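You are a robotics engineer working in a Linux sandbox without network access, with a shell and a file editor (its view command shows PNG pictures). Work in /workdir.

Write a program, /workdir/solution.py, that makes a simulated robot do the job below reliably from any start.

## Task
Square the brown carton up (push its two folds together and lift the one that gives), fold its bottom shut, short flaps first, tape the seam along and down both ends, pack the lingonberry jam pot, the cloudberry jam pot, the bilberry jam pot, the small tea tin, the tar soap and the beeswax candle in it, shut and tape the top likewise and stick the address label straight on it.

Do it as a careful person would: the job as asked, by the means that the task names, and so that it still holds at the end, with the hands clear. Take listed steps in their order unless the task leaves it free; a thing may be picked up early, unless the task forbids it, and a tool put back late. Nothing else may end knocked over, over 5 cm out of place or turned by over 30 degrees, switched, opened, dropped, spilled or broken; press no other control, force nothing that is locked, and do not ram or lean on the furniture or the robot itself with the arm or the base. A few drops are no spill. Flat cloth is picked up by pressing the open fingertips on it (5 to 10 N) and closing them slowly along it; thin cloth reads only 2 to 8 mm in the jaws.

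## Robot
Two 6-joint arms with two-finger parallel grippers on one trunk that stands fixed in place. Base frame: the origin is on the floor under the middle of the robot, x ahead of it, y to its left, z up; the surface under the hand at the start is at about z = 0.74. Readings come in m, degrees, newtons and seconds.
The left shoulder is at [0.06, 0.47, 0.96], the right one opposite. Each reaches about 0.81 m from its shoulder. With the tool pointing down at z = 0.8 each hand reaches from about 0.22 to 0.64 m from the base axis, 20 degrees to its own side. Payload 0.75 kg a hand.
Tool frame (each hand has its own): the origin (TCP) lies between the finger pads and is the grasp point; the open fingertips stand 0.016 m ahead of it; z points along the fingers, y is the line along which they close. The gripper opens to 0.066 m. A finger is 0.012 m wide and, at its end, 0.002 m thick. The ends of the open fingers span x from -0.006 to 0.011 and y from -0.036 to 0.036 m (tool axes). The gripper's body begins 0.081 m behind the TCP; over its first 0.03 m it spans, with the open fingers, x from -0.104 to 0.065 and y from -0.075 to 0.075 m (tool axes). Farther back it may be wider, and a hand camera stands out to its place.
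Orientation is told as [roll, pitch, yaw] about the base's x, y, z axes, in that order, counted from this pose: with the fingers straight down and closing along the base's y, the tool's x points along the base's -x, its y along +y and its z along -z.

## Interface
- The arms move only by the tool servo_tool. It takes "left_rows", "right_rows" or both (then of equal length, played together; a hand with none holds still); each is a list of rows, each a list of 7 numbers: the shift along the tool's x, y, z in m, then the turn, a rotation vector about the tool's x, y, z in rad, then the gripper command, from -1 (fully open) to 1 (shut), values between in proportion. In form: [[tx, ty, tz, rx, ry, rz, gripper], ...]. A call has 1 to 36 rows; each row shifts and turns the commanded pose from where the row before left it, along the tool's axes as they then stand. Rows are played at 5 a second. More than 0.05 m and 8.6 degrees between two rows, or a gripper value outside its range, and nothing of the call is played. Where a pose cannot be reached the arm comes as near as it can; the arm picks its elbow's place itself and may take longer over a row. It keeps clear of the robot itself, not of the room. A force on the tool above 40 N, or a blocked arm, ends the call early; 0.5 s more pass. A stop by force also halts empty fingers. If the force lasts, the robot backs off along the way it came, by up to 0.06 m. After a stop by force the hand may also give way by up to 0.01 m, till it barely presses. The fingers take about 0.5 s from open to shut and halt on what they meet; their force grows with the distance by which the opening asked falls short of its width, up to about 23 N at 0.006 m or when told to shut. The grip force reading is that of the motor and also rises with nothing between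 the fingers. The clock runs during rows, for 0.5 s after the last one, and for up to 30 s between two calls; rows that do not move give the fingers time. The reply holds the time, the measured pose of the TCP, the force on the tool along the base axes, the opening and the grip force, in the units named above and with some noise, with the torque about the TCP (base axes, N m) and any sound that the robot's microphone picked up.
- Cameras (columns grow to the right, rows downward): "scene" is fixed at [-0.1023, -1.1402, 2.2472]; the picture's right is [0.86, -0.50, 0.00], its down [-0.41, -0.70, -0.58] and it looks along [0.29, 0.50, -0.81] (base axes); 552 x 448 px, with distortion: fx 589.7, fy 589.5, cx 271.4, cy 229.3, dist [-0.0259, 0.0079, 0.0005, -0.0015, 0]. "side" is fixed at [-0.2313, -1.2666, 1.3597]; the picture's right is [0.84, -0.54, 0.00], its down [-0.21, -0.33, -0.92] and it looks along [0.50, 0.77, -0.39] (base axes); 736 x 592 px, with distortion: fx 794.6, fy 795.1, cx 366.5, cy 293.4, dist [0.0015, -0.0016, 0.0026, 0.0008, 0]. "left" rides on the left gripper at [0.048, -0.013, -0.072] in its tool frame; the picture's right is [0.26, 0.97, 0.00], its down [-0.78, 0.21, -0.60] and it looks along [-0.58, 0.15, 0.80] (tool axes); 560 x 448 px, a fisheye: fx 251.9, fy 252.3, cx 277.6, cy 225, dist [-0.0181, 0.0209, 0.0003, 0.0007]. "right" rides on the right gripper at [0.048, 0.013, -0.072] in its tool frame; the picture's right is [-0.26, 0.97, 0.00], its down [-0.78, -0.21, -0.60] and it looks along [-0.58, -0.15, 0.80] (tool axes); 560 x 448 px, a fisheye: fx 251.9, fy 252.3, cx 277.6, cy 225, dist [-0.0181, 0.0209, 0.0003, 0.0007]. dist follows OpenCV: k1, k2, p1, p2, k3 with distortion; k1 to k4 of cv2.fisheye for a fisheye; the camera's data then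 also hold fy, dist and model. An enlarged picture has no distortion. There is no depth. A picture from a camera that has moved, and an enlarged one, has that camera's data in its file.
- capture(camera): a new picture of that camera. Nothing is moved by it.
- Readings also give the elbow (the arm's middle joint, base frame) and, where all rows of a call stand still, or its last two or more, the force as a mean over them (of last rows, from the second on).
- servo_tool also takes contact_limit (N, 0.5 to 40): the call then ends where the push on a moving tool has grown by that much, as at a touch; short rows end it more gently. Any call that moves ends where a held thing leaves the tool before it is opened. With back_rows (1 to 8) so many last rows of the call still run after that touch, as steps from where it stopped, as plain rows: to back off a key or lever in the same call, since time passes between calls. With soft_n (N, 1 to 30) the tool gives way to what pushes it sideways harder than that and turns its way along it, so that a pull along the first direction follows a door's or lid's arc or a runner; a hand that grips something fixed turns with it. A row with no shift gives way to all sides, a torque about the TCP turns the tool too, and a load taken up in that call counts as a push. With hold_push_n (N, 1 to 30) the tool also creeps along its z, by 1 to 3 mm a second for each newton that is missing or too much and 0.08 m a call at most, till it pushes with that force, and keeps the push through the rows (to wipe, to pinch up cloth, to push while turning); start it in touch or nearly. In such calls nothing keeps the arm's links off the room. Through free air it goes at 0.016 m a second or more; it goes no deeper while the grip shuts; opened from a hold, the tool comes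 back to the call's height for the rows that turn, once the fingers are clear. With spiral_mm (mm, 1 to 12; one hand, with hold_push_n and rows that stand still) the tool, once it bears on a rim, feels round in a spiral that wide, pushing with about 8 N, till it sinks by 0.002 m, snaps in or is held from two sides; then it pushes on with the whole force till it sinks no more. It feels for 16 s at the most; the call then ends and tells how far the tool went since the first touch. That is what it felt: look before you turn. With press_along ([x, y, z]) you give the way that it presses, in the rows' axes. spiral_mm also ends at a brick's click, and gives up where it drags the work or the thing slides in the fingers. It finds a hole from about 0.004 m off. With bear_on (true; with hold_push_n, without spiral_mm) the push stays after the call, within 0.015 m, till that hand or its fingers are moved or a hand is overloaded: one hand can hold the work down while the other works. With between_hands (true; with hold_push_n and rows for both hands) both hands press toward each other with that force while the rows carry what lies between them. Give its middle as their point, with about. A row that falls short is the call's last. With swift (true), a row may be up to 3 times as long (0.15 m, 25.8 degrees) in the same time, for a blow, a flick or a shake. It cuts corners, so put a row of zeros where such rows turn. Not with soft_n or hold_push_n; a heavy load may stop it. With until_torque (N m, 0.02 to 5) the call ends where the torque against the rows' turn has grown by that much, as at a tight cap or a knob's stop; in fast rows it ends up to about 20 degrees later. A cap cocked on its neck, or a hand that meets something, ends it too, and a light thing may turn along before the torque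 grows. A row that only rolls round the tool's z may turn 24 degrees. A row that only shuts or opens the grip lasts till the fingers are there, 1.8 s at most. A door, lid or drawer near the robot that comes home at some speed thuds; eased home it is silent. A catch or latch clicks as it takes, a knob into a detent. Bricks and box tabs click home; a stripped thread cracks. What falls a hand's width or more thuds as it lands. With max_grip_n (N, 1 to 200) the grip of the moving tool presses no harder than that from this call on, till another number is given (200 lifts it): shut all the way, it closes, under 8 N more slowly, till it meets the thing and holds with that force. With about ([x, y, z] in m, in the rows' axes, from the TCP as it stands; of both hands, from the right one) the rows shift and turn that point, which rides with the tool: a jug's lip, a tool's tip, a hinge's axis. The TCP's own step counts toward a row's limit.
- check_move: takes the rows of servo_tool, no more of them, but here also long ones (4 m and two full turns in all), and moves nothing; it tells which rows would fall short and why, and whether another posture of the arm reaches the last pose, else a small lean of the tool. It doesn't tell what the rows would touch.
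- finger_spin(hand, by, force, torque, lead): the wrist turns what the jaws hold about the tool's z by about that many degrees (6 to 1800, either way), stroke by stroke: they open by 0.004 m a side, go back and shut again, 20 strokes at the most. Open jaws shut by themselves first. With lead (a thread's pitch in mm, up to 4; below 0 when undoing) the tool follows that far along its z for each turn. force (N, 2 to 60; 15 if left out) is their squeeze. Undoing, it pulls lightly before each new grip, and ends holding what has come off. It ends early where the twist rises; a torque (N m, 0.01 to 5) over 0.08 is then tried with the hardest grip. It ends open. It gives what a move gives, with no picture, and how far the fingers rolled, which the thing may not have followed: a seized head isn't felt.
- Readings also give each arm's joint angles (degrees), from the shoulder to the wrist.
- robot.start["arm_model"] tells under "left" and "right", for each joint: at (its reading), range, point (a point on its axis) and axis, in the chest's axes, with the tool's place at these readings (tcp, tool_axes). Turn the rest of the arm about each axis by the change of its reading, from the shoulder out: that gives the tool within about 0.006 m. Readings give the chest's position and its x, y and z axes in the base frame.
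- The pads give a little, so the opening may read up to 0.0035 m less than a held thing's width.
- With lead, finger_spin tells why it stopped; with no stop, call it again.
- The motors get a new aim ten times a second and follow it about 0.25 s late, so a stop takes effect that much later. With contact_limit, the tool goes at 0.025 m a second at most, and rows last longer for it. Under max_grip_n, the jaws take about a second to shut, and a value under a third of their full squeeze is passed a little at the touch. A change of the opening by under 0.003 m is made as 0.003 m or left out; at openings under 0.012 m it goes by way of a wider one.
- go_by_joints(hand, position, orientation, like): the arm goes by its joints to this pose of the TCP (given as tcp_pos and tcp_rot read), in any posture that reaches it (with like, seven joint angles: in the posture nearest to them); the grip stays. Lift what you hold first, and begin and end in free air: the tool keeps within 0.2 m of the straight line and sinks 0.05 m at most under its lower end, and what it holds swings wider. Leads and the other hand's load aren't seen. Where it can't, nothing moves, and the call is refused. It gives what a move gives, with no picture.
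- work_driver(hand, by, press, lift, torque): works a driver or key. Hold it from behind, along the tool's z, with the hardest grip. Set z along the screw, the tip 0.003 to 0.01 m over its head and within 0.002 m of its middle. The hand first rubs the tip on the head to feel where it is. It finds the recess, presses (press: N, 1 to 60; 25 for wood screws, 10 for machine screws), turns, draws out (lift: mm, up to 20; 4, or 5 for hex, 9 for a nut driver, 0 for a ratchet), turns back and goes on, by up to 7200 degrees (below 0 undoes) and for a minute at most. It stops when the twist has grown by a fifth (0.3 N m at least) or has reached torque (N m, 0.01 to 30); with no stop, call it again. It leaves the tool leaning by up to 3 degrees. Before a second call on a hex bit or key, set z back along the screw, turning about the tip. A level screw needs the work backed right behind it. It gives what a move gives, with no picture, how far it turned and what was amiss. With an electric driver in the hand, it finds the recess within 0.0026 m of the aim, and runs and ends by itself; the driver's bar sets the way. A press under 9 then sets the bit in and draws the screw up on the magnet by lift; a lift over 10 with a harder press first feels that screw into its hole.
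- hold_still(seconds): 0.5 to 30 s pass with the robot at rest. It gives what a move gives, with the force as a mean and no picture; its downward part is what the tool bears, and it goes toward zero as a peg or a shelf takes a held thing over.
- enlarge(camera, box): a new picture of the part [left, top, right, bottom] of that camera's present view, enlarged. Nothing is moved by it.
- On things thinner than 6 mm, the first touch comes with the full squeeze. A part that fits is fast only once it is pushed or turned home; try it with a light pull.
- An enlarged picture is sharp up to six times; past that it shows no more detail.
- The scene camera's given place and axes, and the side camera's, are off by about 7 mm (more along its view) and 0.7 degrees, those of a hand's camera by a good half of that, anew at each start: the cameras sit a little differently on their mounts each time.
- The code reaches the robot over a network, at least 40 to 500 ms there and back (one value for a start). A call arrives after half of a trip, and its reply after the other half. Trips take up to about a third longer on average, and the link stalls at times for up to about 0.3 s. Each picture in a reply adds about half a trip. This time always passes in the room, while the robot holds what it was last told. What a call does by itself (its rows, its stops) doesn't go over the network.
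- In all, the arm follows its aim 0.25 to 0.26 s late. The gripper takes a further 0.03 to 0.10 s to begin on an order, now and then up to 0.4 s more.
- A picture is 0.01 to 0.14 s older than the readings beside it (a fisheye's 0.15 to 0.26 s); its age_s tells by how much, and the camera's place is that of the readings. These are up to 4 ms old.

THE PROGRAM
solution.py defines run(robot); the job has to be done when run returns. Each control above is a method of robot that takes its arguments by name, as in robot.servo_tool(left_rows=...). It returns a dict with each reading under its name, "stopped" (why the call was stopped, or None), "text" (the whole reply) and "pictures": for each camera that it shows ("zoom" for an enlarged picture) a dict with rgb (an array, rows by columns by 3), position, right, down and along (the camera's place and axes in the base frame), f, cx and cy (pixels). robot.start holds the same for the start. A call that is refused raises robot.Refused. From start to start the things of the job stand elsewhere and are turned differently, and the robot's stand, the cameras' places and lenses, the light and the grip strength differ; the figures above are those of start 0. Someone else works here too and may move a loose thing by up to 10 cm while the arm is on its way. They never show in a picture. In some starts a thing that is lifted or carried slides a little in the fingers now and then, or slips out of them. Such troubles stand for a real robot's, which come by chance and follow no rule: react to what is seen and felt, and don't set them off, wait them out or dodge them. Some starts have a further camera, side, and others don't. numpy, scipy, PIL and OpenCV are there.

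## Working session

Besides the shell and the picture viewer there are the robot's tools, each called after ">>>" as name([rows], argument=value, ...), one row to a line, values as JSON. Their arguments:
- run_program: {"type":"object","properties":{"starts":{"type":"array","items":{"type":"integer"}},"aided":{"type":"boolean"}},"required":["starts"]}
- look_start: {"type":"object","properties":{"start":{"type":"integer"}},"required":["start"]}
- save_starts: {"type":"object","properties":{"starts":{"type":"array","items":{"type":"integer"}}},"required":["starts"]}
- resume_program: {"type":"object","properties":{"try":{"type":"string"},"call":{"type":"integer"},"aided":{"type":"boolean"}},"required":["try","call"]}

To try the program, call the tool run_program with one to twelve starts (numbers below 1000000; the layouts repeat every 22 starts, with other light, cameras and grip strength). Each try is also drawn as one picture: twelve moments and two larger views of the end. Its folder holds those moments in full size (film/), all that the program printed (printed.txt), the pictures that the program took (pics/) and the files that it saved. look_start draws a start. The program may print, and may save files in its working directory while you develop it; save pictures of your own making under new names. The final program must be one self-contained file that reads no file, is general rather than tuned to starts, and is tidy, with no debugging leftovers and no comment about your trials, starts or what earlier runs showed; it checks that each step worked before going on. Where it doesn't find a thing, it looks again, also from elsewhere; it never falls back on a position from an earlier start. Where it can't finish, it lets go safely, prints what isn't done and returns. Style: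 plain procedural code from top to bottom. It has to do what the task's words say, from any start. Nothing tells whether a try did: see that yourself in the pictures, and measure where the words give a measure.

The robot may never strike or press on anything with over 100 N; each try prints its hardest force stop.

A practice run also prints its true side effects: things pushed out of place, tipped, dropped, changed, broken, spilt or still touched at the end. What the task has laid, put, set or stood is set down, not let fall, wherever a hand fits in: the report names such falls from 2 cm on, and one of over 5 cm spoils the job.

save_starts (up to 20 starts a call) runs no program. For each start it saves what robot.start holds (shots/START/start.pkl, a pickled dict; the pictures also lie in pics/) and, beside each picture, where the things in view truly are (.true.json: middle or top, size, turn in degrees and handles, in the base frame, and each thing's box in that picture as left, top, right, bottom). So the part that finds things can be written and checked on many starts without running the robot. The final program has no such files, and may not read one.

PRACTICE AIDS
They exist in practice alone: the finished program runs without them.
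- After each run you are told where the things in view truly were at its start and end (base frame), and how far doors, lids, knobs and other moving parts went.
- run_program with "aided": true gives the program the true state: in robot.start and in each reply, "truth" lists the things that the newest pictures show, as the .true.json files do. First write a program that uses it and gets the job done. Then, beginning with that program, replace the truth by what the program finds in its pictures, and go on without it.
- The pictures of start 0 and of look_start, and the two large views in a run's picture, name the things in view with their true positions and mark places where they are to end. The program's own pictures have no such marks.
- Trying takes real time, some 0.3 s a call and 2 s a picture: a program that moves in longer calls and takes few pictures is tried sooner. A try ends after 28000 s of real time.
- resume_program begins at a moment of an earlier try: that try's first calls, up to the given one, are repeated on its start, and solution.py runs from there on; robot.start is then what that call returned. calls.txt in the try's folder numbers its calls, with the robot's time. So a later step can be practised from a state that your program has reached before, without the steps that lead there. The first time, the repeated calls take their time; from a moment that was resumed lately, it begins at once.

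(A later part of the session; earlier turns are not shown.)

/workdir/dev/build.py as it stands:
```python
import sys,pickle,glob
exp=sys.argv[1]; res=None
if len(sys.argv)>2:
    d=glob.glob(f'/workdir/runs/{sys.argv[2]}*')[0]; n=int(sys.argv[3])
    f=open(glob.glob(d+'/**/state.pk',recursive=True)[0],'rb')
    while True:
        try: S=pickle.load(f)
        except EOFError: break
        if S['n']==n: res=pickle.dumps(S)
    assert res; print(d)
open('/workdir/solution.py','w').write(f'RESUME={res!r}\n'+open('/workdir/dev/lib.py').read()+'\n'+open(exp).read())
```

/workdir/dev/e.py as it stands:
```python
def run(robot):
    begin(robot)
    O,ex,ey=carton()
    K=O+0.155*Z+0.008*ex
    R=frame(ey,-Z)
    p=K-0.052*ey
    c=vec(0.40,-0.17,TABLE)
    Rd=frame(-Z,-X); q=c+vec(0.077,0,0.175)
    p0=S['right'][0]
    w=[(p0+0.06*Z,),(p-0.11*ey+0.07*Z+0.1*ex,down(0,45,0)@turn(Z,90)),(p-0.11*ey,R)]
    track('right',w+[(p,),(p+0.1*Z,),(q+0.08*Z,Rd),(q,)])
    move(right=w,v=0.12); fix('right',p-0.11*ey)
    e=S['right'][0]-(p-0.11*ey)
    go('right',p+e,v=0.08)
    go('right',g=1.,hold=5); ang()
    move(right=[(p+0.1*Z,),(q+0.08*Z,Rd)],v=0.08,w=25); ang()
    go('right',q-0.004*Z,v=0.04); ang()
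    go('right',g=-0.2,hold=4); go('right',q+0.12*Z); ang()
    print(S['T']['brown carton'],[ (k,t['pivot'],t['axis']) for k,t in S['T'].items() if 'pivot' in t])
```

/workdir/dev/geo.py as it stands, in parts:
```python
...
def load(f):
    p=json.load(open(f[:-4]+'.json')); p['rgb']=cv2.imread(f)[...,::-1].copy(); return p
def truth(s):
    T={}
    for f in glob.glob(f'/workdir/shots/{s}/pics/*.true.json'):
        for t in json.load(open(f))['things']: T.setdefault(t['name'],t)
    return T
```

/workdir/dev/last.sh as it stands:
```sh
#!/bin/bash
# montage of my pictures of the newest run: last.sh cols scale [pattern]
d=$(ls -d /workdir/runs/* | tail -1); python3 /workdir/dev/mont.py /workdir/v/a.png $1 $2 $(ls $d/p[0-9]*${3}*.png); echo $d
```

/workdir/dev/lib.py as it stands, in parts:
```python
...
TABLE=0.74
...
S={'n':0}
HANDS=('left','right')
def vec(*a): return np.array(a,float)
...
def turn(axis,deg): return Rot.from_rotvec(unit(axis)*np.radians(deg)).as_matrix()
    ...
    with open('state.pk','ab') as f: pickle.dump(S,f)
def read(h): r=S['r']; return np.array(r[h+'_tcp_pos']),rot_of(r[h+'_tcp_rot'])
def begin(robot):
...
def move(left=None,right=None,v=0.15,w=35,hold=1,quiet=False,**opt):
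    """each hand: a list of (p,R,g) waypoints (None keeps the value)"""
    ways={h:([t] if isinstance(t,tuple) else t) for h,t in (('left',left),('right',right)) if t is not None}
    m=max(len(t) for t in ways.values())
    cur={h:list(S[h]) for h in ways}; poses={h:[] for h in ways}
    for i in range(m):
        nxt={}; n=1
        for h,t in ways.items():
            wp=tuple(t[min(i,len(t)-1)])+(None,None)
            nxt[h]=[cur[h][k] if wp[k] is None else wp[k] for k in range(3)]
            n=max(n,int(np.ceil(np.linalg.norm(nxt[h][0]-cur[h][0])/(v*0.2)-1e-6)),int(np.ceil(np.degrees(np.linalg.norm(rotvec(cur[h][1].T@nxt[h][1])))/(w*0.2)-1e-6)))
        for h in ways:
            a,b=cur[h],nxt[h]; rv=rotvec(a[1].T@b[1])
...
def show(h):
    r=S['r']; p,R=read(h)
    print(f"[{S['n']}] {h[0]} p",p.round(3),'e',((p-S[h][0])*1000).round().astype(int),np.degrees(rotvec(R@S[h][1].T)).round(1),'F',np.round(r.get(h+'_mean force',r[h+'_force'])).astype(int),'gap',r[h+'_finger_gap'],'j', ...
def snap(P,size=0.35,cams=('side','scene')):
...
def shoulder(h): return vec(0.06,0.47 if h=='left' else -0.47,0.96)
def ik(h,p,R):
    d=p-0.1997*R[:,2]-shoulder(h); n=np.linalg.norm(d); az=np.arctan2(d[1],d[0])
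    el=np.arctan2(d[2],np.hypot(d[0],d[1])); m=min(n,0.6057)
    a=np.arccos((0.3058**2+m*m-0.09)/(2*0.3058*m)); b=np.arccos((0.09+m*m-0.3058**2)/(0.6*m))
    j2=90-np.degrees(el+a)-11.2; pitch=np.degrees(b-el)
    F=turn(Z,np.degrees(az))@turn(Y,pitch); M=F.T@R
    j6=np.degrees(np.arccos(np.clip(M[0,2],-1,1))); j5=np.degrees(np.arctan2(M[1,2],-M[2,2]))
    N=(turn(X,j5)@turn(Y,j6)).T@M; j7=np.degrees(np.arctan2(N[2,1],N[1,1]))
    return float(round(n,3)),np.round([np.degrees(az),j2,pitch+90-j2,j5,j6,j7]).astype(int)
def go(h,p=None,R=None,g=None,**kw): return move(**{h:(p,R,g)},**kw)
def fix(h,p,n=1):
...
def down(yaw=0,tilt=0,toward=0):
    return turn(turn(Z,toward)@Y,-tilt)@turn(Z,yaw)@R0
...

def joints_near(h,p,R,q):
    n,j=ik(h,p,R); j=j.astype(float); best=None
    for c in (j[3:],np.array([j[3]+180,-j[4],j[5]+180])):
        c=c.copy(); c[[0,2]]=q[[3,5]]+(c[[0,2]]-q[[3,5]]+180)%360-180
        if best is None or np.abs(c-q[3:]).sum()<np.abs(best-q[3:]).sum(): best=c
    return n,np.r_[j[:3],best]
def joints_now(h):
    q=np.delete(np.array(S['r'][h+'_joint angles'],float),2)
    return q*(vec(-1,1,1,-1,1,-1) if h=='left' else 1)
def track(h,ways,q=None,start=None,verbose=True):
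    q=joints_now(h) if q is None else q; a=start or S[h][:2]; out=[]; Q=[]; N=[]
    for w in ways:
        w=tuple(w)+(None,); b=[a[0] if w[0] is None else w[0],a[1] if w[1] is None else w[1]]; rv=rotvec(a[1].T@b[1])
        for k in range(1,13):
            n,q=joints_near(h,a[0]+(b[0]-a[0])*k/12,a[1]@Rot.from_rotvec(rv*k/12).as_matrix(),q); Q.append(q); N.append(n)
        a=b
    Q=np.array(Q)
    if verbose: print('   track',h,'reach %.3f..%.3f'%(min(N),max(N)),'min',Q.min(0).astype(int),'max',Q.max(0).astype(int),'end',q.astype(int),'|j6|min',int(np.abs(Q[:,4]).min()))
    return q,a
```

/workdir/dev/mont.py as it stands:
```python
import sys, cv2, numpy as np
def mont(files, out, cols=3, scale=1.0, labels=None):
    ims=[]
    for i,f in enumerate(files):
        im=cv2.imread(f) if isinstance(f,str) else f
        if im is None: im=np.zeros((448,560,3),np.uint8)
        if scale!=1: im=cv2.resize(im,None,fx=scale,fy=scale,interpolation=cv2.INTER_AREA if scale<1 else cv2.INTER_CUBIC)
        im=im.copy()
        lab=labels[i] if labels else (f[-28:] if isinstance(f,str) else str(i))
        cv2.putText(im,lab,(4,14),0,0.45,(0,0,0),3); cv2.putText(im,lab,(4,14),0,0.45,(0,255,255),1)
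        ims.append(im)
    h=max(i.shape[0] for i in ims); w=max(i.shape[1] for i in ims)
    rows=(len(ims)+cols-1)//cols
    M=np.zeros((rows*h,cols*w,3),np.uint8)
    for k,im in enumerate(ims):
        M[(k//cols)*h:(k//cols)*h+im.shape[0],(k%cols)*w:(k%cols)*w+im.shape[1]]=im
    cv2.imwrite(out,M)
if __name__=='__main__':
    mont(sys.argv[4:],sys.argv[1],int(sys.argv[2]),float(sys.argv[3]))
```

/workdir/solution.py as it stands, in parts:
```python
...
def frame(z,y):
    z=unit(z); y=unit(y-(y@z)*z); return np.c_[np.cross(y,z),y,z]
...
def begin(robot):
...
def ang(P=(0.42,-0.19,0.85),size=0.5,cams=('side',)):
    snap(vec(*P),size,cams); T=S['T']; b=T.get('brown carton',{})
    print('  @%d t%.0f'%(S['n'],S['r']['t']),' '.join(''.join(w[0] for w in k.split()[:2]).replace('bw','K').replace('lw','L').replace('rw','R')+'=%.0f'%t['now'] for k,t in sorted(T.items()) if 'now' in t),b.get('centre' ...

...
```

View /workdir/v/a.png

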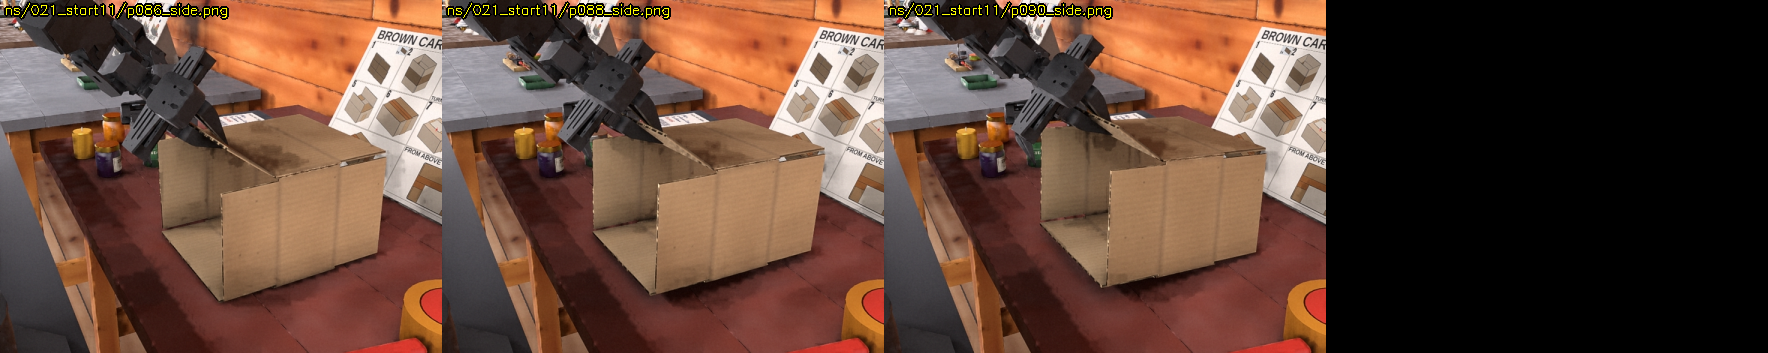

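```bash
cd /workdir; python3 - <<'EOF'
s=open('dev/lib.py').read()
i=s.index("def ik(h,p,R):"); j=s.index("def go(h,")
s=s[:i]+'''def forearm(h,w):
    d=w-shoulder(h); n=np.linalg.norm(d); az=np.arctan2(d[1],d[0])
    el=np.arctan2(d[2],np.hypot(d[0],d[1])); m=min(n,0.6057)
    a=np.arccos((0.3058**2+m*m-0.09)/(2*0.3058*m)); b=np.arccos((0.09+m*m-0.3058**2)/(0.6*m))
    j2=90-np.degrees(el+a)-11.2; pitch=np.degrees(b-el)
    return n,[np.degrees(az),j2,pitch+90-j2],turn(Z,np.degrees(az))@turn(Y,pitch)
TOOL=np.c_[Z,Y,X]*vec(1,1,1)
def ikf(h,p,R):
    n,j,F=forearm(h,p-0.1997*R[:,2]); M=F.T@R
    j6=np.degrees(np.arccos(np.clip(M[0,2],-1,1))); j5=np.degrees(np.arctan2(M[1,2],-M[2,2]))
    N=(turn(X,j5)@turn(Y,j6)).T@M; j7=np.degrees(np.arctan2(N[2,1],N[1,1]))
    return n,np.r_[j,j5,j6,j7]
def ik(h,p,R):
    n,j=ikf(h,p,R); return float(round(n,3)),np.round(j).astype(int).tolist()
def swing_ways(h,p,R,g=None,flip=False,start=None,q0=None,n=10):
    p0,R_0=start or S[h][:2]
    q0=joints_near(h,p0,R_0,joints_now(h) if q0 is None else q0)[1][3:]; q1=ikf(h,p,R)[1][3:]
    if flip: q1=vec(q1[0]-180*np.sign(q1[0]),-q1[1],q1[2]-180*np.sign(q1[2]))
    w0,w1=p0-0.1997*R_0[:,2],p-0.1997*R[:,2]; out=[]
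    for k in range(1,n+1):
        w=w0+(w1-w0)*k/n; q=q0+(q1-q0)*k/n
        Rk=forearm(h,w)[2]@turn(X,q[0])@turn(Y,q[1])@turn(X,q[2])@np.c_[-Z,Y,X]
        out.append((w+0.1997*Rk[:,2],Rk,g))
    assert np.allclose(out[-1][1],R,atol=1e-6)
    return out
def swing(h,p,R,g=None,flip=False,v=0.2,w=40,**k): return move(**{h:swing_ways(h,p,R,g,flip)},v=v,w=w,**k)
'''+s[j:]
s=s.replace("n,j=ik(h,p,R); j=j.astype(float); best=None","n,j=ikf(h,p,R); best=None")
s=s.replace("    return q,a\n","    bad=max(N)>0.602 or np.abs(Q[:,[3,5]]).max()>175 or Q[:,1].max()>70 or Q[:,4].max()>126 or Q[:,4].min()<-105 or Q[:,2].max()>165\n    if bad:\n        print('   BAD track',h,'reach %.3f..%.3f'%(min(N),max(N)),'min',Q.min(0).astype(int),'max',Q.max(0).astype(int)); raise SystemExit\n    return q,a\n")
s=s.replace("    m=max(len(t) for t in ways.values())\n","    for h in ways: track(h,ways[h],verbose=False)\n    m=max(len(t) for t in ways.values())\n")
open('dev/lib.py','w').write(s)
s=open('dev/e.py').read()
s=s.replace("""    w=[(p0+0.06*Z,),(p-0.11*ey+0.07*Z+0.1*ex,down(0,45,0)@turn(Z,90)),(p-0.11*ey,R)]
""","""    w=[(p0+0.06*Z,)]+swing_ways('right',p-0.12*ey+0.07*Z,R,start=(p0+0.06*Z,S['right'][1]))+[(p-0.11*ey,R)]
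    print([x[0].round(2).tolist() for x in w])
""")
open('dev/e.py','w').write(s)
EOF
cat > dev/dry.py <<'EOF'
# dry run of solution.py with an ideal robot (no physics): catches code errors and joint limits
import sys,os,numpy as np,tempfile
src=open('/workdir/solution.py').read(); os.chdir(tempfile.mkdtemp()); G={}; exec(src,G); S=G['S']
class Robot:
    class Refused(Exception): pass
    def __init__(s):
        s.start=None
        if not G['RESUME']:
            import pickle; sys.path.insert(0,'/workdir/dev'); import geo
            s.start=pickle.load(open(f'/workdir/shots/{sys.argv[1]}/start.pkl','rb')); s.start['truth']=list(geo.truth(sys.argv[1]).values())
    def reply(s): return dict(S['r'],text='',stopped=None,pictures={})
    def servo_tool(s,left_rows=None,right_rows=None,**k):
        r=s.reply()
        for h,rows in (('left',left_rows),('right',right_rows)):
            if rows:
                p,R=S[h][:2]; q=G['joints_now'](h)
                for w in rows:
                    assert np.linalg.norm(w[:3])<=0.0501 and np.degrees(np.linalg.norm(w[3:6]))<=8.61 and abs(w[6])<=1
                    p=p+R@w[:3]; R=R@G['Rot'].from_rotvec(w[3:6]).as_matrix(); q=G['joints_near'](h,p,R,q)[1]
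                r[h+'_tcp_pos']=p; r[h+'_tcp_rot']=G['rpy_of'](R); r[h+'_joint angles']=np.insert(q*(np.array([-1,1,1,-1,1,-1]) if h=='left' else 1),2,0)
        return r
    def __getattr__(s,n): return lambda **k: s.reply()
if len(sys.argv)<3 and os.environ.get('V') is None:
    G['show']=lambda h:None; G['ang']=lambda *a,**k:None
try: G['run'](Robot()); print('dry ok',S['n'])
except SystemExit: print('dry ABORT at',S['n']); import traceback; print([f'{f.name}:{f.line[:90]}' for f in traceback.extract_tb(sys.exc_info()[2]) if f.line][1:]); print([(f.name,f.lineno) for f in traceback.extract_tb(sys.exc_info()[2])][1:])
EOF
python3 dev/build.py dev/e.py 018 81; python3 dev/dry.py | cut -c1-400
```

```text
/workdir/runs/018_start11
[[0.44, -0.41, 0.98], [0.4, -0.43, 0.97], [0.36, -0.44, 0.96], [0.34, -0.45, 0.96], [0.32, -0.45, 0.96], [0.32, -0.44, 0.96], [0.31, -0.42, 0.97], [0.32, -0.39, 0.97], [0.31, -0.34, 0.97], [0.3, -0.28, 0.97], [0.27, -0.21, 0.97], [0.28, -0.21, 0.9]]
   track right reach 0.258..0.565 min [  15   -2   53 -111   47  -67] max [ 87  34 140   0  93  77] end [ 35  34  66   0  78 -54] |j6|min 47
  !! ['']
  !! ['']
  !! ['']
  !! ['']
  !! ['']
  !! ['']
  !! ['']
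  !! ['']
{'name': 'brown carton', 'centre': [0.443, -0.217, 0.742], 'size': [0.21, 0.096, 0.004], 'yaw': -94.0, 'tilt': 0, 'foot_top_z': [0.74, 0.743]} [('right wall', [0.435, -0.322, 0.743], [-1.0, 0.08, 0.0]), ('right top flap', [0.479, -0.331, 0.818], [0.0, -0.05, 1.0]), ('right bottom flap', [0.391, -0.324, 0.818], [0.0, 0.05, -1.0]), ('left wall', [0.451, -0.12, 0.893], [-1.0, 0.08, 0.0]), ('left bott
dry ok 89
```

```bash
cd /workdir; sed -i "s/text='',stopped/text='t:',stopped/" dev/dry.py
```

```text
(no output)
```

>>> resume_program(try="018_start11", call=81, aided=true)

```text
start 11: the program ran to its end; ended at 154 s after 12 calls; force stops 0; side effects: none; picture: runs/022_start11/film.png
truly, at the start (base frame, m): brown carton middle [0.463, -0.125, 0.742], turned -96.0 degrees; lingonberry jam pot middle [0.582, 0.04, 0.771], turned -177.0 degrees; brown carton inside top [0.422, -0.121, 0.818], turned -96.0 degrees; cloudberry jam pot middle [0.36, 0.078, 0.771], turned 178.0 degrees; bilberry jam pot middle [0.352, 0.171, 0.771], turned 70.0 degrees; small tea tin middle [0.45, 0.185, 0.774], turned -1.0 degrees; tar soap middle [0.494, 0.282, 0.753], turned -86.0 degrees; beeswax candle middle [0.452, 0.042, 0.769], turned -46.0 degrees; address label middle [0.625, 0.159, 0.815], turned -93.0 degrees; brown carton left bottom flap middle [0.384, -0.087, 0.748], turned to 0.0 degrees (shut 90.0, open 0.0); brown carton front bottom flap middle [0.378, -0.117, 0.742], turned to 0.0 degrees (shut 90.0, open 0.0); brown carton left wall middle [0.466, -0.095, 0.748], turned to 2.0 degrees (shut 90.0, open 0.0); brown carton back bottom flap middle [0.363, -0.266, 0.751], turned to 0.0 degrees (shut 90.0, open 0.0); brown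 carton right bottom flap middle [0.364, -0.296, 0.744], turned to -0.0 degrees (shut 90.0, open 0.0); brown carton back wall middle [0.449, -0.274, 0.751], turned to 178.0 degrees (shut 90.0, open 0.0); brown carton right wall middle [0.446, -0.304, 0.744], turned to 2.0 degrees (shut 90.0, open 0.0)
truly, at the end (base frame, m): brown carton middle [0.325, -0.168, 0.864], turned -90.0 degrees; lingonberry jam pot middle [0.592, 0.039, 0.771], turned 179.0 degrees; brown carton inside top [0.401, -0.167, 0.906], turned -90.0 degrees; cloudberry jam pot middle [0.418, 0.371, 0.771], turned 176.0 degrees; bilberry jam pot middle [0.352, 0.171, 0.771], turned 70.0 degrees; small tea tin middle [0.45, 0.185, 0.774], turned -1.0 degrees; tar soap middle [0.494, 0.282, 0.753], turned -86.0 degrees; beeswax candle middle [0.331, 0.297, 0.769], turned -47.0 degrees; address label middle [0.625, 0.159, 0.815], turned -93.0 degrees; brown carton back bottom flap middle [0.478, -0.176, 0.95], turned to -0.1 degrees (shut 90.0, open 0.0); brown carton left top flap middle [0.401, -0.065, 0.782], turned to 0.1 degrees (shut 90.0, open 0.0); brown carton left wall middle [0.401, -0.065, 0.864], turned to 86.4 degrees (shut 90.0, open 0.0); brown carton right bottom flap middle [0.402, -0.279, 0.946], turned to -0.0 degrees (shut 90.0, open 0.0); brown carton left bottom flap middle [0.401, -0.065, 0.946], turned to 0.0 degrees (shut 90.0, open 0.0); brown carton back wall middle [0.478, -0.176, 0.864], turned to 93.6 degrees (shut 90.0, open 0.0); brown carton front bottom flap middle [0.325, -0.168, 0.95], turned to 1.1 degrees (shut 90.0, open 0.0)
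truly, parts that move: brown carton left bottom flap turns from 90 (shut) to 0 (open) degrees: 0 at the start, 0 to 0 on the way, 0 at the end; brown carton front bottom flap turns from 90 (shut) to 0 (open) degrees: 0 at the start, 0 to 1.2 on the way, 1.1 at the end; brown carton left wall turns from 90 (shut) to 0 (open) degrees: 2 at the start, 2 to 86.9 on the way, 86.4 at the end; brown carton back bottom flap turns from 90 (shut) to 0 (open) degrees: 0 at the start, -0.1 to 0 on the way, -0.1 at the end; brown carton right bottom flap turns from 90 (shut) to 0 (open) degrees: -0 at the start, -0 to -0 on the way, -0 at the end; brown carton back wall turns from 90 (shut) to 0 (open) degrees: 178 at the start, 93.1 to 178 on the way, 93.6 at the end; brown carton right wall turns from 90 (shut) to 0 (open) degrees: 2 at the start, 2 to 86.9 on the way, 86.4 at the end; brown carton right top flap turns from 90 (shut) to 0 (open) degrees: -0.1 at the start, -0.1 to -0.1 on the way, -0.1 at the end
[[0.44, -0.41, 0.98], [0.4, -0.43, 0.97], [0.36, -0.44, 0.96], [0.34, -0.45, 0.96], [0.32, -0.45, 0.96], [0.32, -0.44, 0.96], [0.31, -0.42, 0.97], [0.32, -0.39, 0.97], [0.31, -0.34, 0.97], [0.3, -0.28, 0.97], [0.27, -0.21, 0.97], [0.28, -0.21, 0.9]]
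   track right reach 0.258..0.565 min [  15   -2   53 -111   47  -67] max [ 87  34 140   0  93  77] end [ 35  34  66   0  78 -54] |j6|min 47
[82] r p [ 0.282 -0.214  0.894] e [ 1 -1 -1] [-0.2 -0.8  0.2] F [-1 -3  5] gap 0.066 j [ 85  31 137 -91  90  78]
[83] r p [ 0.282 -0.214  0.895] e [ 2 -2 -1] [-0.2 -0.8  0.2] F [ 1 -4  2] gap 0.066 j [ 85  31 136 -91  90  78]
[84] r p [ 0.388 -0.222  0.899] e [-1 -1  4] [ 0.1 -0.8  0.1] F [-3 -4  4] gap 0.066 j [  64   32  132 -112   85   75]
[85] r p [ 0.389 -0.22   0.899] e [-1  0  3] [ 0.  -0.8  0.1] F [-2 -4  4] gap 0.0025 j [  64   32  132 -112   85   75]
  @86 t140 bb=-0 bt=0 K=93 fb=1 lb=0 L=87 rb=-0 R=87 [0.448, -0.215, 0.751] -95.0 1
[87] r p [ 0.474 -0.171  0.995] e [-3 -1  0] [ 0.  -0.3  0.3] F [-12  -9  -6] gap 0.0025 j [ 36  32  56   0  92 -54]
  @88 t146 bb=-0 bt=0 K=93 lb=0 lt=0 rb=-0 R=87 [0.321, -0.167, 0.944] -90.0 90
[89] r p [ 0.479 -0.171  0.917] e [ 2 -1  6] [ 0.3 -0.7  0.4] F [4 2 7] gap 0.0025 j [ 36  34  67   0  78 -55]
  @90 t149 bb=-0 bt=0 K=94 lb=0 lt=0 rb=-0 R=86 [0.325, -0.166, 0.866] -90.0 90
[91] r p [ 0.478 -0.171  0.917] e [ 1 -1  6] [ 0.2 -0.5  0.4] F [-7 -5 -2] gap 0.0394 j [ 36  34  67   0  78 -55]
[92] r p [ 0.476 -0.171  1.035] e [-1 -1  0] [ 0.1 -0.4  0.4] F [-13 -10  -7] gap 0.0394 j [ 36  34  45   0 101 -55]
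  @93 t154 bb=-0 K=94 fb=1 lb=0 lt=0 L=86 rb=-0 [0.325, -0.168, 0.864] -90.0 90
{'name': 'brown carton', 'centre': [0.325, -0.168, 0.864], 'size': [0.21, 0.096, 0.004], 'yaw': -90.0, 'tilt': 90, 'foot_top_z': [0.816, 0.912]} [('back bottom flap', [0.478, -0.176, 0.912], [0.01, -1.0, 0.0]), ('left top flap', [0.401, -0.065, 0.82], [-1.0, 0.06, 0.0]), ('left wall', [0.476, -0.071, 0.864], [0.0, 0.0, 1.0]), ('right bottom flap', [0.402, -0.279, 0.908], [-1.0, 0.06, 0.0]), ('left bottom flap', [0.401, -0.065, 0.908], [1.0, -0.06, 0.0]), ('back wall', [0.477, -0.281, 0.864], [0.0, 0.0, 1.0]), ('front bottom flap', [0.325, -0.168, 0.912], [-0.01, 1.0, 0.0])]
```

```bash
cd /workdir; dev/last.sh 4 0.6
```

```text
/workdir/runs/022_start11
```

View /workdir/v/a.png

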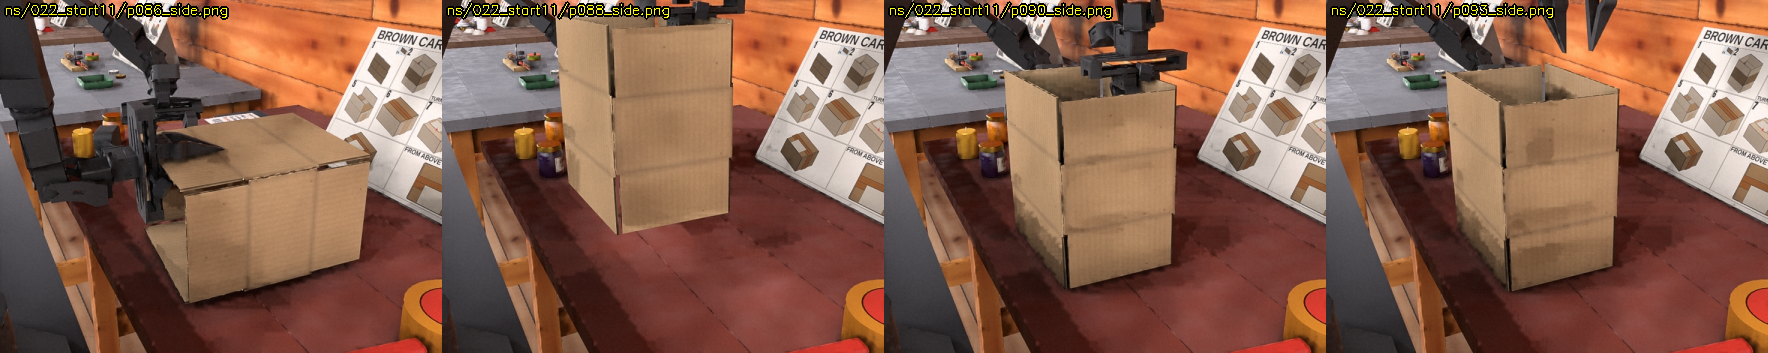

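```bash
cd /workdir; cp dev/e.py dev/e_stand.py
cat > dev/e.py <<'EOF'
def run(robot):
    begin(robot)
    H=vec(0.402,-0.279,0.908); n=Y
    def fl(a,r=0.055,tilt=15,off=0.003):
        t=np.radians(a); R=down(90,tilt,90)
        tip=H+r*(np.cos(t)*Z+np.sin(t)*n)+off*(np.sin(t)*Z-np.cos(t)*n)
        return tip-0.016*R[:,2]-0.005*np.cos(t)*n,R,-0.5
    p,R,g=fl(0,off=0.025)
    move(right=[(p+0.08*Z,R,g),(p,)])
    move(right=[fl(a) for a in range(0,31,10)],v=0.05); ang()
    move(right=[fl(a) for a in range(40,61,10)],v=0.05); ang()
    move(right=[fl(a,0.05) for a in range(70,91,10)],v=0.05); ang()
    go('right',S['right'][0]+0.12*Z-0.03*Y); ang()
    go('right',*fl(60,0.045,off=0.02)); 
    move(right=[fl(a,0.04,5) for a in range(70,121,10)],v=0.05); ang()
    go('right',S['right'][0]+0.12*Z-0.02*Y); ang()
EOF
python3 dev/build.py dev/e.py 022 93; python3 dev/dry.py | cut -c1-400
```

```text
/workdir/runs/022_start11
dry ok 101
```

>>> resume_program(try="022_start11", call=93, aided=true)

```text
start 11: the program ran to its end; ended at 170 s after 14 calls; force stops 0; side effects: none; picture: runs/023_start11/film.png
truly, at the start (base frame, m): brown carton middle [0.463, -0.125, 0.742], turned -96.0 degrees; lingonberry jam pot middle [0.582, 0.04, 0.771], turned -177.0 degrees; brown carton inside top [0.422, -0.121, 0.818], turned -96.0 degrees; cloudberry jam pot middle [0.36, 0.078, 0.771], turned 178.0 degrees; bilberry jam pot middle [0.352, 0.171, 0.771], turned 70.0 degrees; small tea tin middle [0.45, 0.185, 0.774], turned -1.0 degrees; tar soap middle [0.494, 0.282, 0.753], turned -86.0 degrees; beeswax candle middle [0.452, 0.042, 0.769], turned -46.0 degrees; address label middle [0.625, 0.159, 0.815], turned -93.0 degrees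; brown carton left bottom flap middle [0.384, -0.087, 0.748], turned to 0.0 degrees (shut 90.0, open 0.0); brown carton front bottom flap middle [0.378, -0.117, 0.742], turned to 0.0 degrees (shut 90.0, open 0.0); brown carton left wall middle [0.466, -0.095, 0.748], turned to 2.0 degrees (shut 90.0, open 0.0); brown carton back bottom flap middle [0.363, -0.266, 0.751], turned to 0.0 degrees (shut 90.0, open 0.0); brown carton right bottom flap middle [0.364, -0.296, 0.744], turned to -0.0 degrees (shut 90.0, open 0.0); brown carton back wall middle [0.449, -0.274, 0.751], turned to 178.0 degrees (shut 90.0, open 0.0); brown carton right wall middle [0.446, -0.304, 0.744], turned to 2.0 degrees (shut 90.0, open 0.0)
truly, at the end (base frame, m): brown carton middle [0.325, -0.115, 0.864], turned -85.0 degrees; lingonberry jam pot middle [0.592, 0.039, 0.771], turned 179.0 degrees; brown carton inside top [0.402, -0.108, 0.906], turned -85.0 degrees; cloudberry jam pot middle [0.418, 0.371, 0.771], turned 176.0 degrees; bilberry jam pot middle [0.352, 0.171, 0.771], turned 70.0 degrees; small tea tin middle [0.45, 0.185, 0.774], turned -1.0 degrees; tar soap middle [0.494, 0.282, 0.753], turned -86.0 degrees; beeswax candle middle [0.331, 0.297, 0.769], turned -47.0 degrees; address label middle [0.625, 0.159, 0.815], turned -93.0 degrees; brown carton left top flap middle [0.393, -0.008, 0.782], turned to 0.1 degrees (shut 90.0, open 0.0); brown carton right bottom flap middle [0.411, -0.22, 0.946], turned to 1.5 degrees (shut 90.0, open 0.0); brown carton left wall middle [0.393, -0.008, 0.864], turned to 84.7 degrees (shut 90.0, open 0.0); brown carton right wall middle [0.411, -0.221, 0.864], turned to 84.7 degrees (shut 90.0, open 0.0); brown carton left bottom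 flap middle [0.393, -0.008, 0.946], turned to 0.0 degrees (shut 90.0, open 0.0); brown carton front bottom flap middle [0.326, -0.115, 0.95], turned to 1.1 degrees (shut 90.0, open 0.0); brown carton back top flap middle [0.479, -0.115, 0.778], turned to 0.3 degrees (shut 90.0, open 0.0)
truly, parts that move: brown carton left bottom flap turns from 90 (shut) to 0 (open) degrees: 0 at the start, 0 to 0 on the way, 0 at the end; brown carton front bottom flap turns from 90 (shut) to 0 (open) degrees: 0 at the start, 0 to 1.2 on the way, 1.1 at the end; brown carton left wall turns from 90 (shut) to 0 (open) degrees: 2 at the start, 2 to 86.9 on the way, 84.7 at the end; brown carton back bottom flap turns from 90 (shut) to 0 (open) degrees: 0 at the start, -0.1 to 0 on the way, -0.1 at the end; brown carton right bottom flap turns from 90 (shut) to 0 (open) degrees: -0 at the start, -0 to 2 on the way, 1.5 at the end; brown carton back wall turns from 90 (shut) to 0 (open) degrees: 178 at the start, 93.1 to 178 on the way, 93.9 at the end; brown carton right wall turns from 90 (shut) to 0 (open) degrees: 2 at the start, 2 to 86.9 on the way, 84.7 at the end; brown carton right top flap turns from 90 (shut) to 0 (open) degrees: -0.1 at the start, -0.1 to -0.1 on the way, -0.1 at the end
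[94] r p [ 0.4   -0.313  0.982] e [-2  0  3] [ 0.3 -0.8 -0.1] F [ 0 -1  3] gap 0.0496 j [ 17   1 105  15  69 -78]
[95] r p [ 0.398 -0.266  0.971] e [-4 -4 -1] [ 0.1 -0.1  0.1] F [-7 -4  0] gap 0.0496 j [ 24   5 102  15  67 -71]
  @96 t158 bb=-0 K=94 fb=1 lt=0 L=86 rb=1 R=86 [0.325, -0.149, 0.864] -88.0 90
[97] r p [ 0.4   -0.243  0.954] e [-2 -3  1] [ 0.1 -0.4 -0. ] F [-5 -4  1] gap 0.0496 j [ 27   8 102  15  64 -69]
  @98 t160 bb=-0 K=94 fb=1 lt=0 L=86 rb=2 R=86 [0.324, -0.129, 0.864] -86.0 90
[99] r p [ 0.404 -0.236  0.93 ] e [ 2 -2  3] [ 0.2 -0.9 -0.1] F [1 0 4] gap 0.0496 j [ 28  10 104  15  59 -69]
  @100 t162 bb=-0 fb=1 lt=0 L=85 rb=2 rt=-0 R=85 [0.325, -0.119, 0.864] -86.0 90
[101] r p [ 0.4   -0.262  1.036] e [ -2   1 -10] [-0.2  0.7  0.4] F [ 2  1 -6] gap 0.0496 j [ 25   4  92  14  80 -68]
  @102 t164 bt=0 fb=1 lb=0 lt=0 L=85 rb=2 R=85 [0.325, -0.119, 0.864] -86.0 90
[103] r p [ 0.402 -0.258  0.967] e [ 0 -2  4] [ 0.2 -0.8 -0.1] F [1 0 4] gap 0.0496 j [ 25   6 102  15  65 -70]
[104] r p [ 0.403 -0.242  0.91 ] e [1 0 3] [ 0.5 -1.1  0.1] F [1 0 4] gap 0.0496 j [ 32  14 102   5  61 -61]
  @105 t168 bb=-0 fb=1 lt=0 L=85 rb=2 rt=-0 R=85 [0.325, -0.115, 0.864] -85.0 90
[106] r p [ 0.399 -0.261  1.016] e [ -3   1 -11] [-0.5  0.7  0.4] F [ 1  1 -6] gap 0.0496 j [ 30   7  90   4  82 -61]
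  @107 t170 bt=0 fb=1 lb=0 lt=0 L=85 rb=2 R=85 [0.325, -0.115, 0.864] -85.0 90
```

```bash
cd /workdir; dev/last.sh 3 0.6
```

```text
/workdir/runs/023_start11
```

View /workdir/v/a.png

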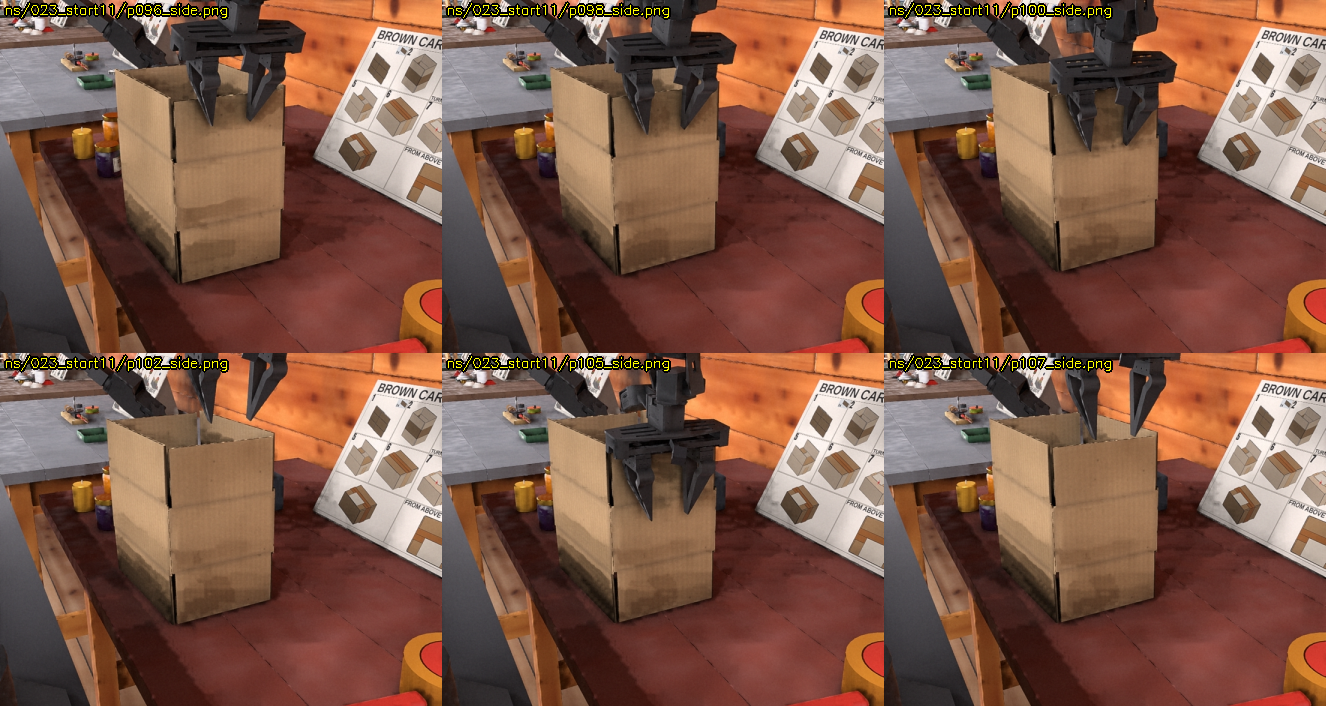

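```bash
cd /workdir; cat > dev/e.py <<'EOF'
def run(robot):
    begin(robot)
    c=vec(0.402,-0.114,TABLE); az=-85; ex=turn(Z,az)@X; ey=np.cross(Z,ex)
    def fl(h,a,r=0.055,tilt=20,off=0.003):
        s=1 if h=='right' else -1; n=-s*ex; H=c+s*0.107*ex+0.168*Z; d=az+180 if h=='right' else az
        t=np.radians(a); R=down(d+180,tilt,d)
        tip=H+r*(np.cos(t)*Z+np.sin(t)*n)+off*(np.sin(t)*Z-np.cos(t)*n)
        return tip-0.016*R[:,2]-0.008*np.cos(t)*n,R,0.
    def both(ws,**k): return move(**{h:[fl(h,*w) for w in ws] for h in HANDS},**k)
    go('left',S['left'][0]+0.2*Z)
    move(**{h:swing_ways(h,fl(h,0,0.055,25,0.03)[0]+0.06*Z,fl(h,0,0.055,25)[1],0.) for h in HANDS},v=0.2,w=40)
    both([(0,0.055,20,0.02)]); ang(P=c+0.17*Z)
    both([(a,) for a in range(0,41,10)],v=0.05); ang(P=c+0.17*Z)
    both([(a,0.05) for a in range(50,91,10)],v=0.05); ang(P=c+0.17*Z)
    both([(a,0.05) for a in range(80,19,-15)],v=0.08); ang(P=c+0.17*Z)
    both([(a,0.045) for a in range(40,131,10)],v=0.05); ang(P=c+0.17*Z)
    both([(a,0.05) for a in range(90,19,-15)],v=0.08); ang(P=c+0.17*Z)
EOF
python3 dev/build.py dev/e.py 023 107; python3 dev/dry.py | cut -c1-400
```

```text
/workdir/runs/023_start11
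dry ok 115
```

>>> resume_program(try="023_start11", call=107, aided=true)

```text
start 11: the program ran to its end; ended at 192 s after 14 calls; force stops 0; side effects: parcel front bottom is still touched; parcel right bottom is still touched; picture: runs/024_start11/film.png
truly, at the start (base frame, m): brown carton middle [0.463, -0.125, 0.742], turned -96.0 degrees; lingonberry jam pot middle [0.582, 0.04, 0.771], turned -177.0 degrees; brown carton inside top [0.422, -0.121, 0.818], turned -96.0 degrees; cloudberry jam pot middle [0.36, 0.078, 0.771], turned 178.0 degrees; bilberry jam pot middle [0.352, 0.171, 0.771], turned 70.0 degrees; small tea tin middle [0.45, 0.185, 0.774], turned -1.0 degrees; tar soap middle [0.494, 0.282, 0.753], turned -86.0 degrees; beeswax candle middle [0.452, 0.042, 0.769], turned -46.0 degrees; address label middle [0.625, 0.159, 0.815], turned -93.0 degrees; brown carton left bottom flap middle [0.384, -0.087, 0.748], turned to 0.0 degrees (shut 90.0, open 0.0); brown carton front bottom flap middle [0.378, -0.117, 0.742], turned to 0.0 degrees (shut 90.0, open 0.0); brown carton left wall middle [0.466, -0.095, 0.748], turned to 2.0 degrees (shut 90.0, open 0.0); brown carton back bottom flap middle [0.363, -0.266, 0.751], turned to 0.0 degrees (shut 90.0, open 0.0); brown carton right bottom flap middle [0.364, -0.296, 0.744], turned to -0.0 degrees (shut 90.0, open 0.0); brown carton back wall middle [0.449, -0.274, 0.751], turned to 178.0 degrees (shut 90.0, open 0.0); brown carton right wall middle [0.446, -0.304, 0.744], turned to 2.0 degrees (shut 90.0, open 0.0)
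truly, at the end (base frame, m): brown carton middle [0.328, -0.165, 0.883], turned -26.0 degrees; lingonberry jam pot middle [0.592, 0.039, 0.771], turned 179.0 degrees; brown carton inside top [0.365, -0.091, 0.912], turned -26.0 degrees; cloudberry jam pot middle [0.418, 0.371, 0.771], turned 176.0 degrees; bilberry jam pot middle [0.352, 0.171, 0.771], turned 70.0 degrees; small tea tin middle [0.45, 0.185, 0.774], turned -1.0 degrees; tar soap middle [0.494, 0.282, 0.753], turned -86.0 degrees; beeswax candle middle [0.331, 0.297, 0.769], turned -47.0 degrees; address label middle [0.625, 0.159, 0.815], turned -93.0 degrees; brown carton front bottom flap middle [0.334, -0.152, 0.969], turned to -0.8 degrees (shut 90.0, open 0.0); brown carton right bottom flap middle [0.495, -0.165, 0.955], turned to 1.5 degrees (shut 90.0, open 0.0); brown carton back bottom flap middle [0.469, -0.081, 0.948], turned to -0.8 degrees (shut 90.0, open 0.0); brown carton left bottom flap middle [0.307, -0.07, 0.954], turned to 1.5 degrees (shut 90.0, open 0.0); brown carton right wall middle [0.49, -0.178, 0.874], turned to 53.5 degrees (shut 90.0, open 0.0); brown carton back wall middle [0.463, -0.095, 0.863], turned to 126.5 degrees (shut 90.0, open 0.0); brown carton left wall middle [0.301, -0.081, 0.872], turned to 53.5 degrees (shut 90.0, open 0.0)
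truly, parts that move: brown carton left bottom flap turns from 90 (shut) to 0 (open) degrees: 0 at the start, 0 to 2.7 on the way, 1.5 at the end; brown carton front bottom flap turns from 90 (shut) to 0 (open) degrees: 0 at the start, -0.8 to 1.1 on the way, -0.8 at the end; brown carton left wall turns from 90 (shut) to 0 (open) degrees: 2 at the start, 2 to 86.3 on the way, 53.5 at the end; brown carton back bottom flap turns from 90 (shut) to 0 (open) degrees: 0 at the start, -2.2 to 0 on the way, -0.8 at the end; brown carton right bottom flap turns from 90 (shut) to 0 (open) degrees: -0 at the start, -0 to 3.1 on the way, 1.5 at the end; brown carton back wall turns from 90 (shut) to 0 (open) degrees: 178 at the start, 93.7 to 178 on the way, 126.5 at the end; brown carton right wall turns from 90 (shut) to 0 (open) degrees: 2 at the start, 2 to 86.3 on the way, 53.5 at the end; brown carton left top flap turns from 90 (shut) to 0 (open) degrees: 0.1 at the start, 0.1 to 0.1 on the way, 0.1 at the end
[108] l p [0.446 0.059 0.999] e [  1  -1 -24] [1.5 1.9 0.2] F [ 0  0 -6] gap 0.0657 j [ 34  28  73  45  64 -76]
[109] l p [0.39  0.035 1.016] e [  1  -2 -22] [1.8 1.5 0.4] F [-2  2 -6] gap 0.0325 j [ 48  26  65  16  72 140]
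[109] r p [ 0.414 -0.265  1.032] e [-1  0 -6] [-0.1  0.4  0.9] F [ 7  2 -1] gap 0.0325 j [18  5 92 25 78 98]
[110] l p [0.391 0.022 0.974] e [ 1 -4 -4] [0.3 0.3 0.2] F [ 1 -1  4] gap 0.0325 j [ 50  30  65  12  69 142]
[110] r p [ 0.415 -0.256  0.982] e [ 0 -2  4] [ 0.6 -0.7  0.4] F [ 0 -2  4] gap 0.0325 j [ 22   7  98  21  69 100]
  @111 t180 bb=-0 fb=1 lb=0 lt=0 L=85 rb=2 R=85 [0.325, -0.115, 0.864] -85.0 90
[112] l p [ 0.398 -0.028  0.958] e [ 3  1 -9] [0.9 0.7 0.4] F [-12  17  -3] gap 0.0325 j [ 52  42  46  11  75 147]
[112] r p [ 0.409 -0.204  0.968] e [-1 -5  1] [-0.1 -0.1  0.1] F [-7 -7 -1] gap 0.0325 j [ 29  12  95  20  66 107]
  @113 t183 bb=-1 K=134 fb=-0 lb=3 L=46 rb=3 R=46 [0.343, -0.124, 0.864] -41.0 90
[114] l p [ 0.399 -0.053  0.929] e [ 3 -2  3] [0.1 0.2 0.1] F [-10  15   7] gap 0.0329 j [ 54  49  41  11  74 148]
[114] r p [ 0.413 -0.181  0.933] e [ 6 -4  7] [ 0.3 -1.  -0.5] F [ 2 -1  5] gap 0.0325 j [ 32  16  96  20  59 108]
  @115 t185 bb=-1 K=151 fb=-1 lb=2 L=29 rb=2 R=29 [0.336, -0.123, 0.864] -25.0 90
[116] l p [ 0.394 -0.012  0.949] e [  1  -4 -22] [1.9 1.4 0.3] F [ 13 -17   2] gap 0.0325 j [ 52  39  54  11  73 145]
[116] r p [ 0.413 -0.219  0.964] e [ 2  1 -7] [-0.2  0.3  0.2] F [ 9  5 -2] gap 0.0325 j [ 27  12  96  20  66 105]
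  @117 t187 bb=-1 K=124 fb=-1 lb=1 L=56 rb=2 R=56 [0.341, -0.169, 0.875] -27.0 94
[118] l p [ 0.404 -0.048  0.91 ] e [ 8 -4 13] [-1.2 -0.9  0.5] F [ 8 -8 17] gap 0.0335 j [ 53  46  49  11  66 146]
[118] r p [ 0.415 -0.176  0.924] e [ 7  9 28] [ 2.9 -3.1  0.1] F [ 2  0 30] gap 0.0316 j [ 32  16  99  23  54 104]
  @119 t190 bb=-2 K=147 fb=-1 lb=2 L=33 rb=2 R=33 [0.331, -0.133, 0.864] -17.0 90
[120] l p [ 0.395 -0.019  0.945] e [  1  -2 -23] [2.  1.4 0.4] F [ 14 -18   3] gap 0.0325 j [ 52  41  51  11  73 146]
[120] r p [ 0.41  -0.211  0.959] e [-1  0 -9] [-0.3  0.4  0.2] F [ 7  4 -3] gap 0.0325 j [ 28  12  96  20  66 106]
  @121 t192 bb=-1 K=126 fb=-1 lb=2 L=54 rb=2 R=54 [0.328, -0.165, 0.883] -26.0 100
```

```bash
cd /workdir; dev/last.sh 3 0.6
```

```text
/workdir/runs/024_start11
```

View /workdir/v/a.png

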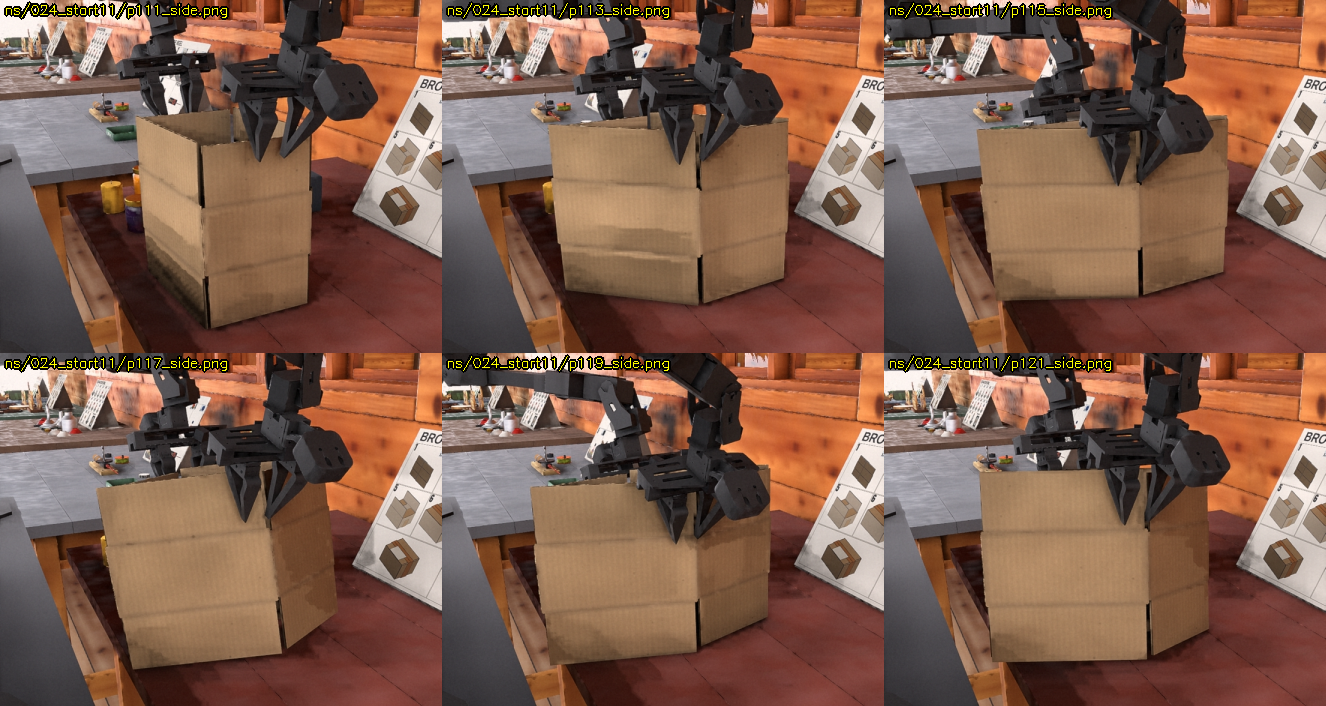

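```bash
cd /workdir
cat > dev/e.py <<'EOF'
def run(robot):
    begin(robot)
    c=vec(0.402,-0.114,TABLE); az=-85; ex=turn(Z,az)@X; ey=np.cross(Z,ex)
    def fl(h,a,r=0.06,tilt=25,off=0.003):
        s=1 if h=='right' else -1; n=-s*ex; H=c+s*0.107*ex+0.168*Z-0.045*ey; d=az+180 if h=='right' else az
        t=np.radians(a); R=down(d+180,tilt,d)
        tip=H+r*(np.cos(t)*Z+np.sin(t)*n)+off*(np.sin(t)*Z-np.cos(t)*n)
        return tip-0.016*R[:,2]-0.008*np.cos(t)*n,R,1.
    go('left',S['left'][0]+0.2*Z)
    RL=down(az,30,az); pl=c-0.0765*ey-0.06*ex+0.205*Z
    move(left=swing_ways('left',pl+0.08*Z,RL,0.),right=swing_ways('right',fl('right',0,0.06,25,0.03)[0]+0.06*Z,fl('right',0)[1],1.),v=0.2,w=40)
    go('left',pl); go('left',g=1.,hold=4)
    P=c+0.107*ex-0.05*ey+0.2*Z
    go('right',*fl('right',0,0.06,25,0.015)); ang(P,0.22,('scene','side'))
    for a in (10,25,50,90):
        move(right=[fl('right',a-5),fl('right',a)],v=0.04); ang(P,0.22,('scene','side'))
    move(right=[fl('right',a) for a in (70,50,30,10)],v=0.06); ang(P,0.22,('scene','side'))
EOF
python3 dev/build.py dev/e.py 023 107; python3 dev/dry.py | cut -c1-400
```

```text
/workdir/runs/023_start11
dry ok 117
```

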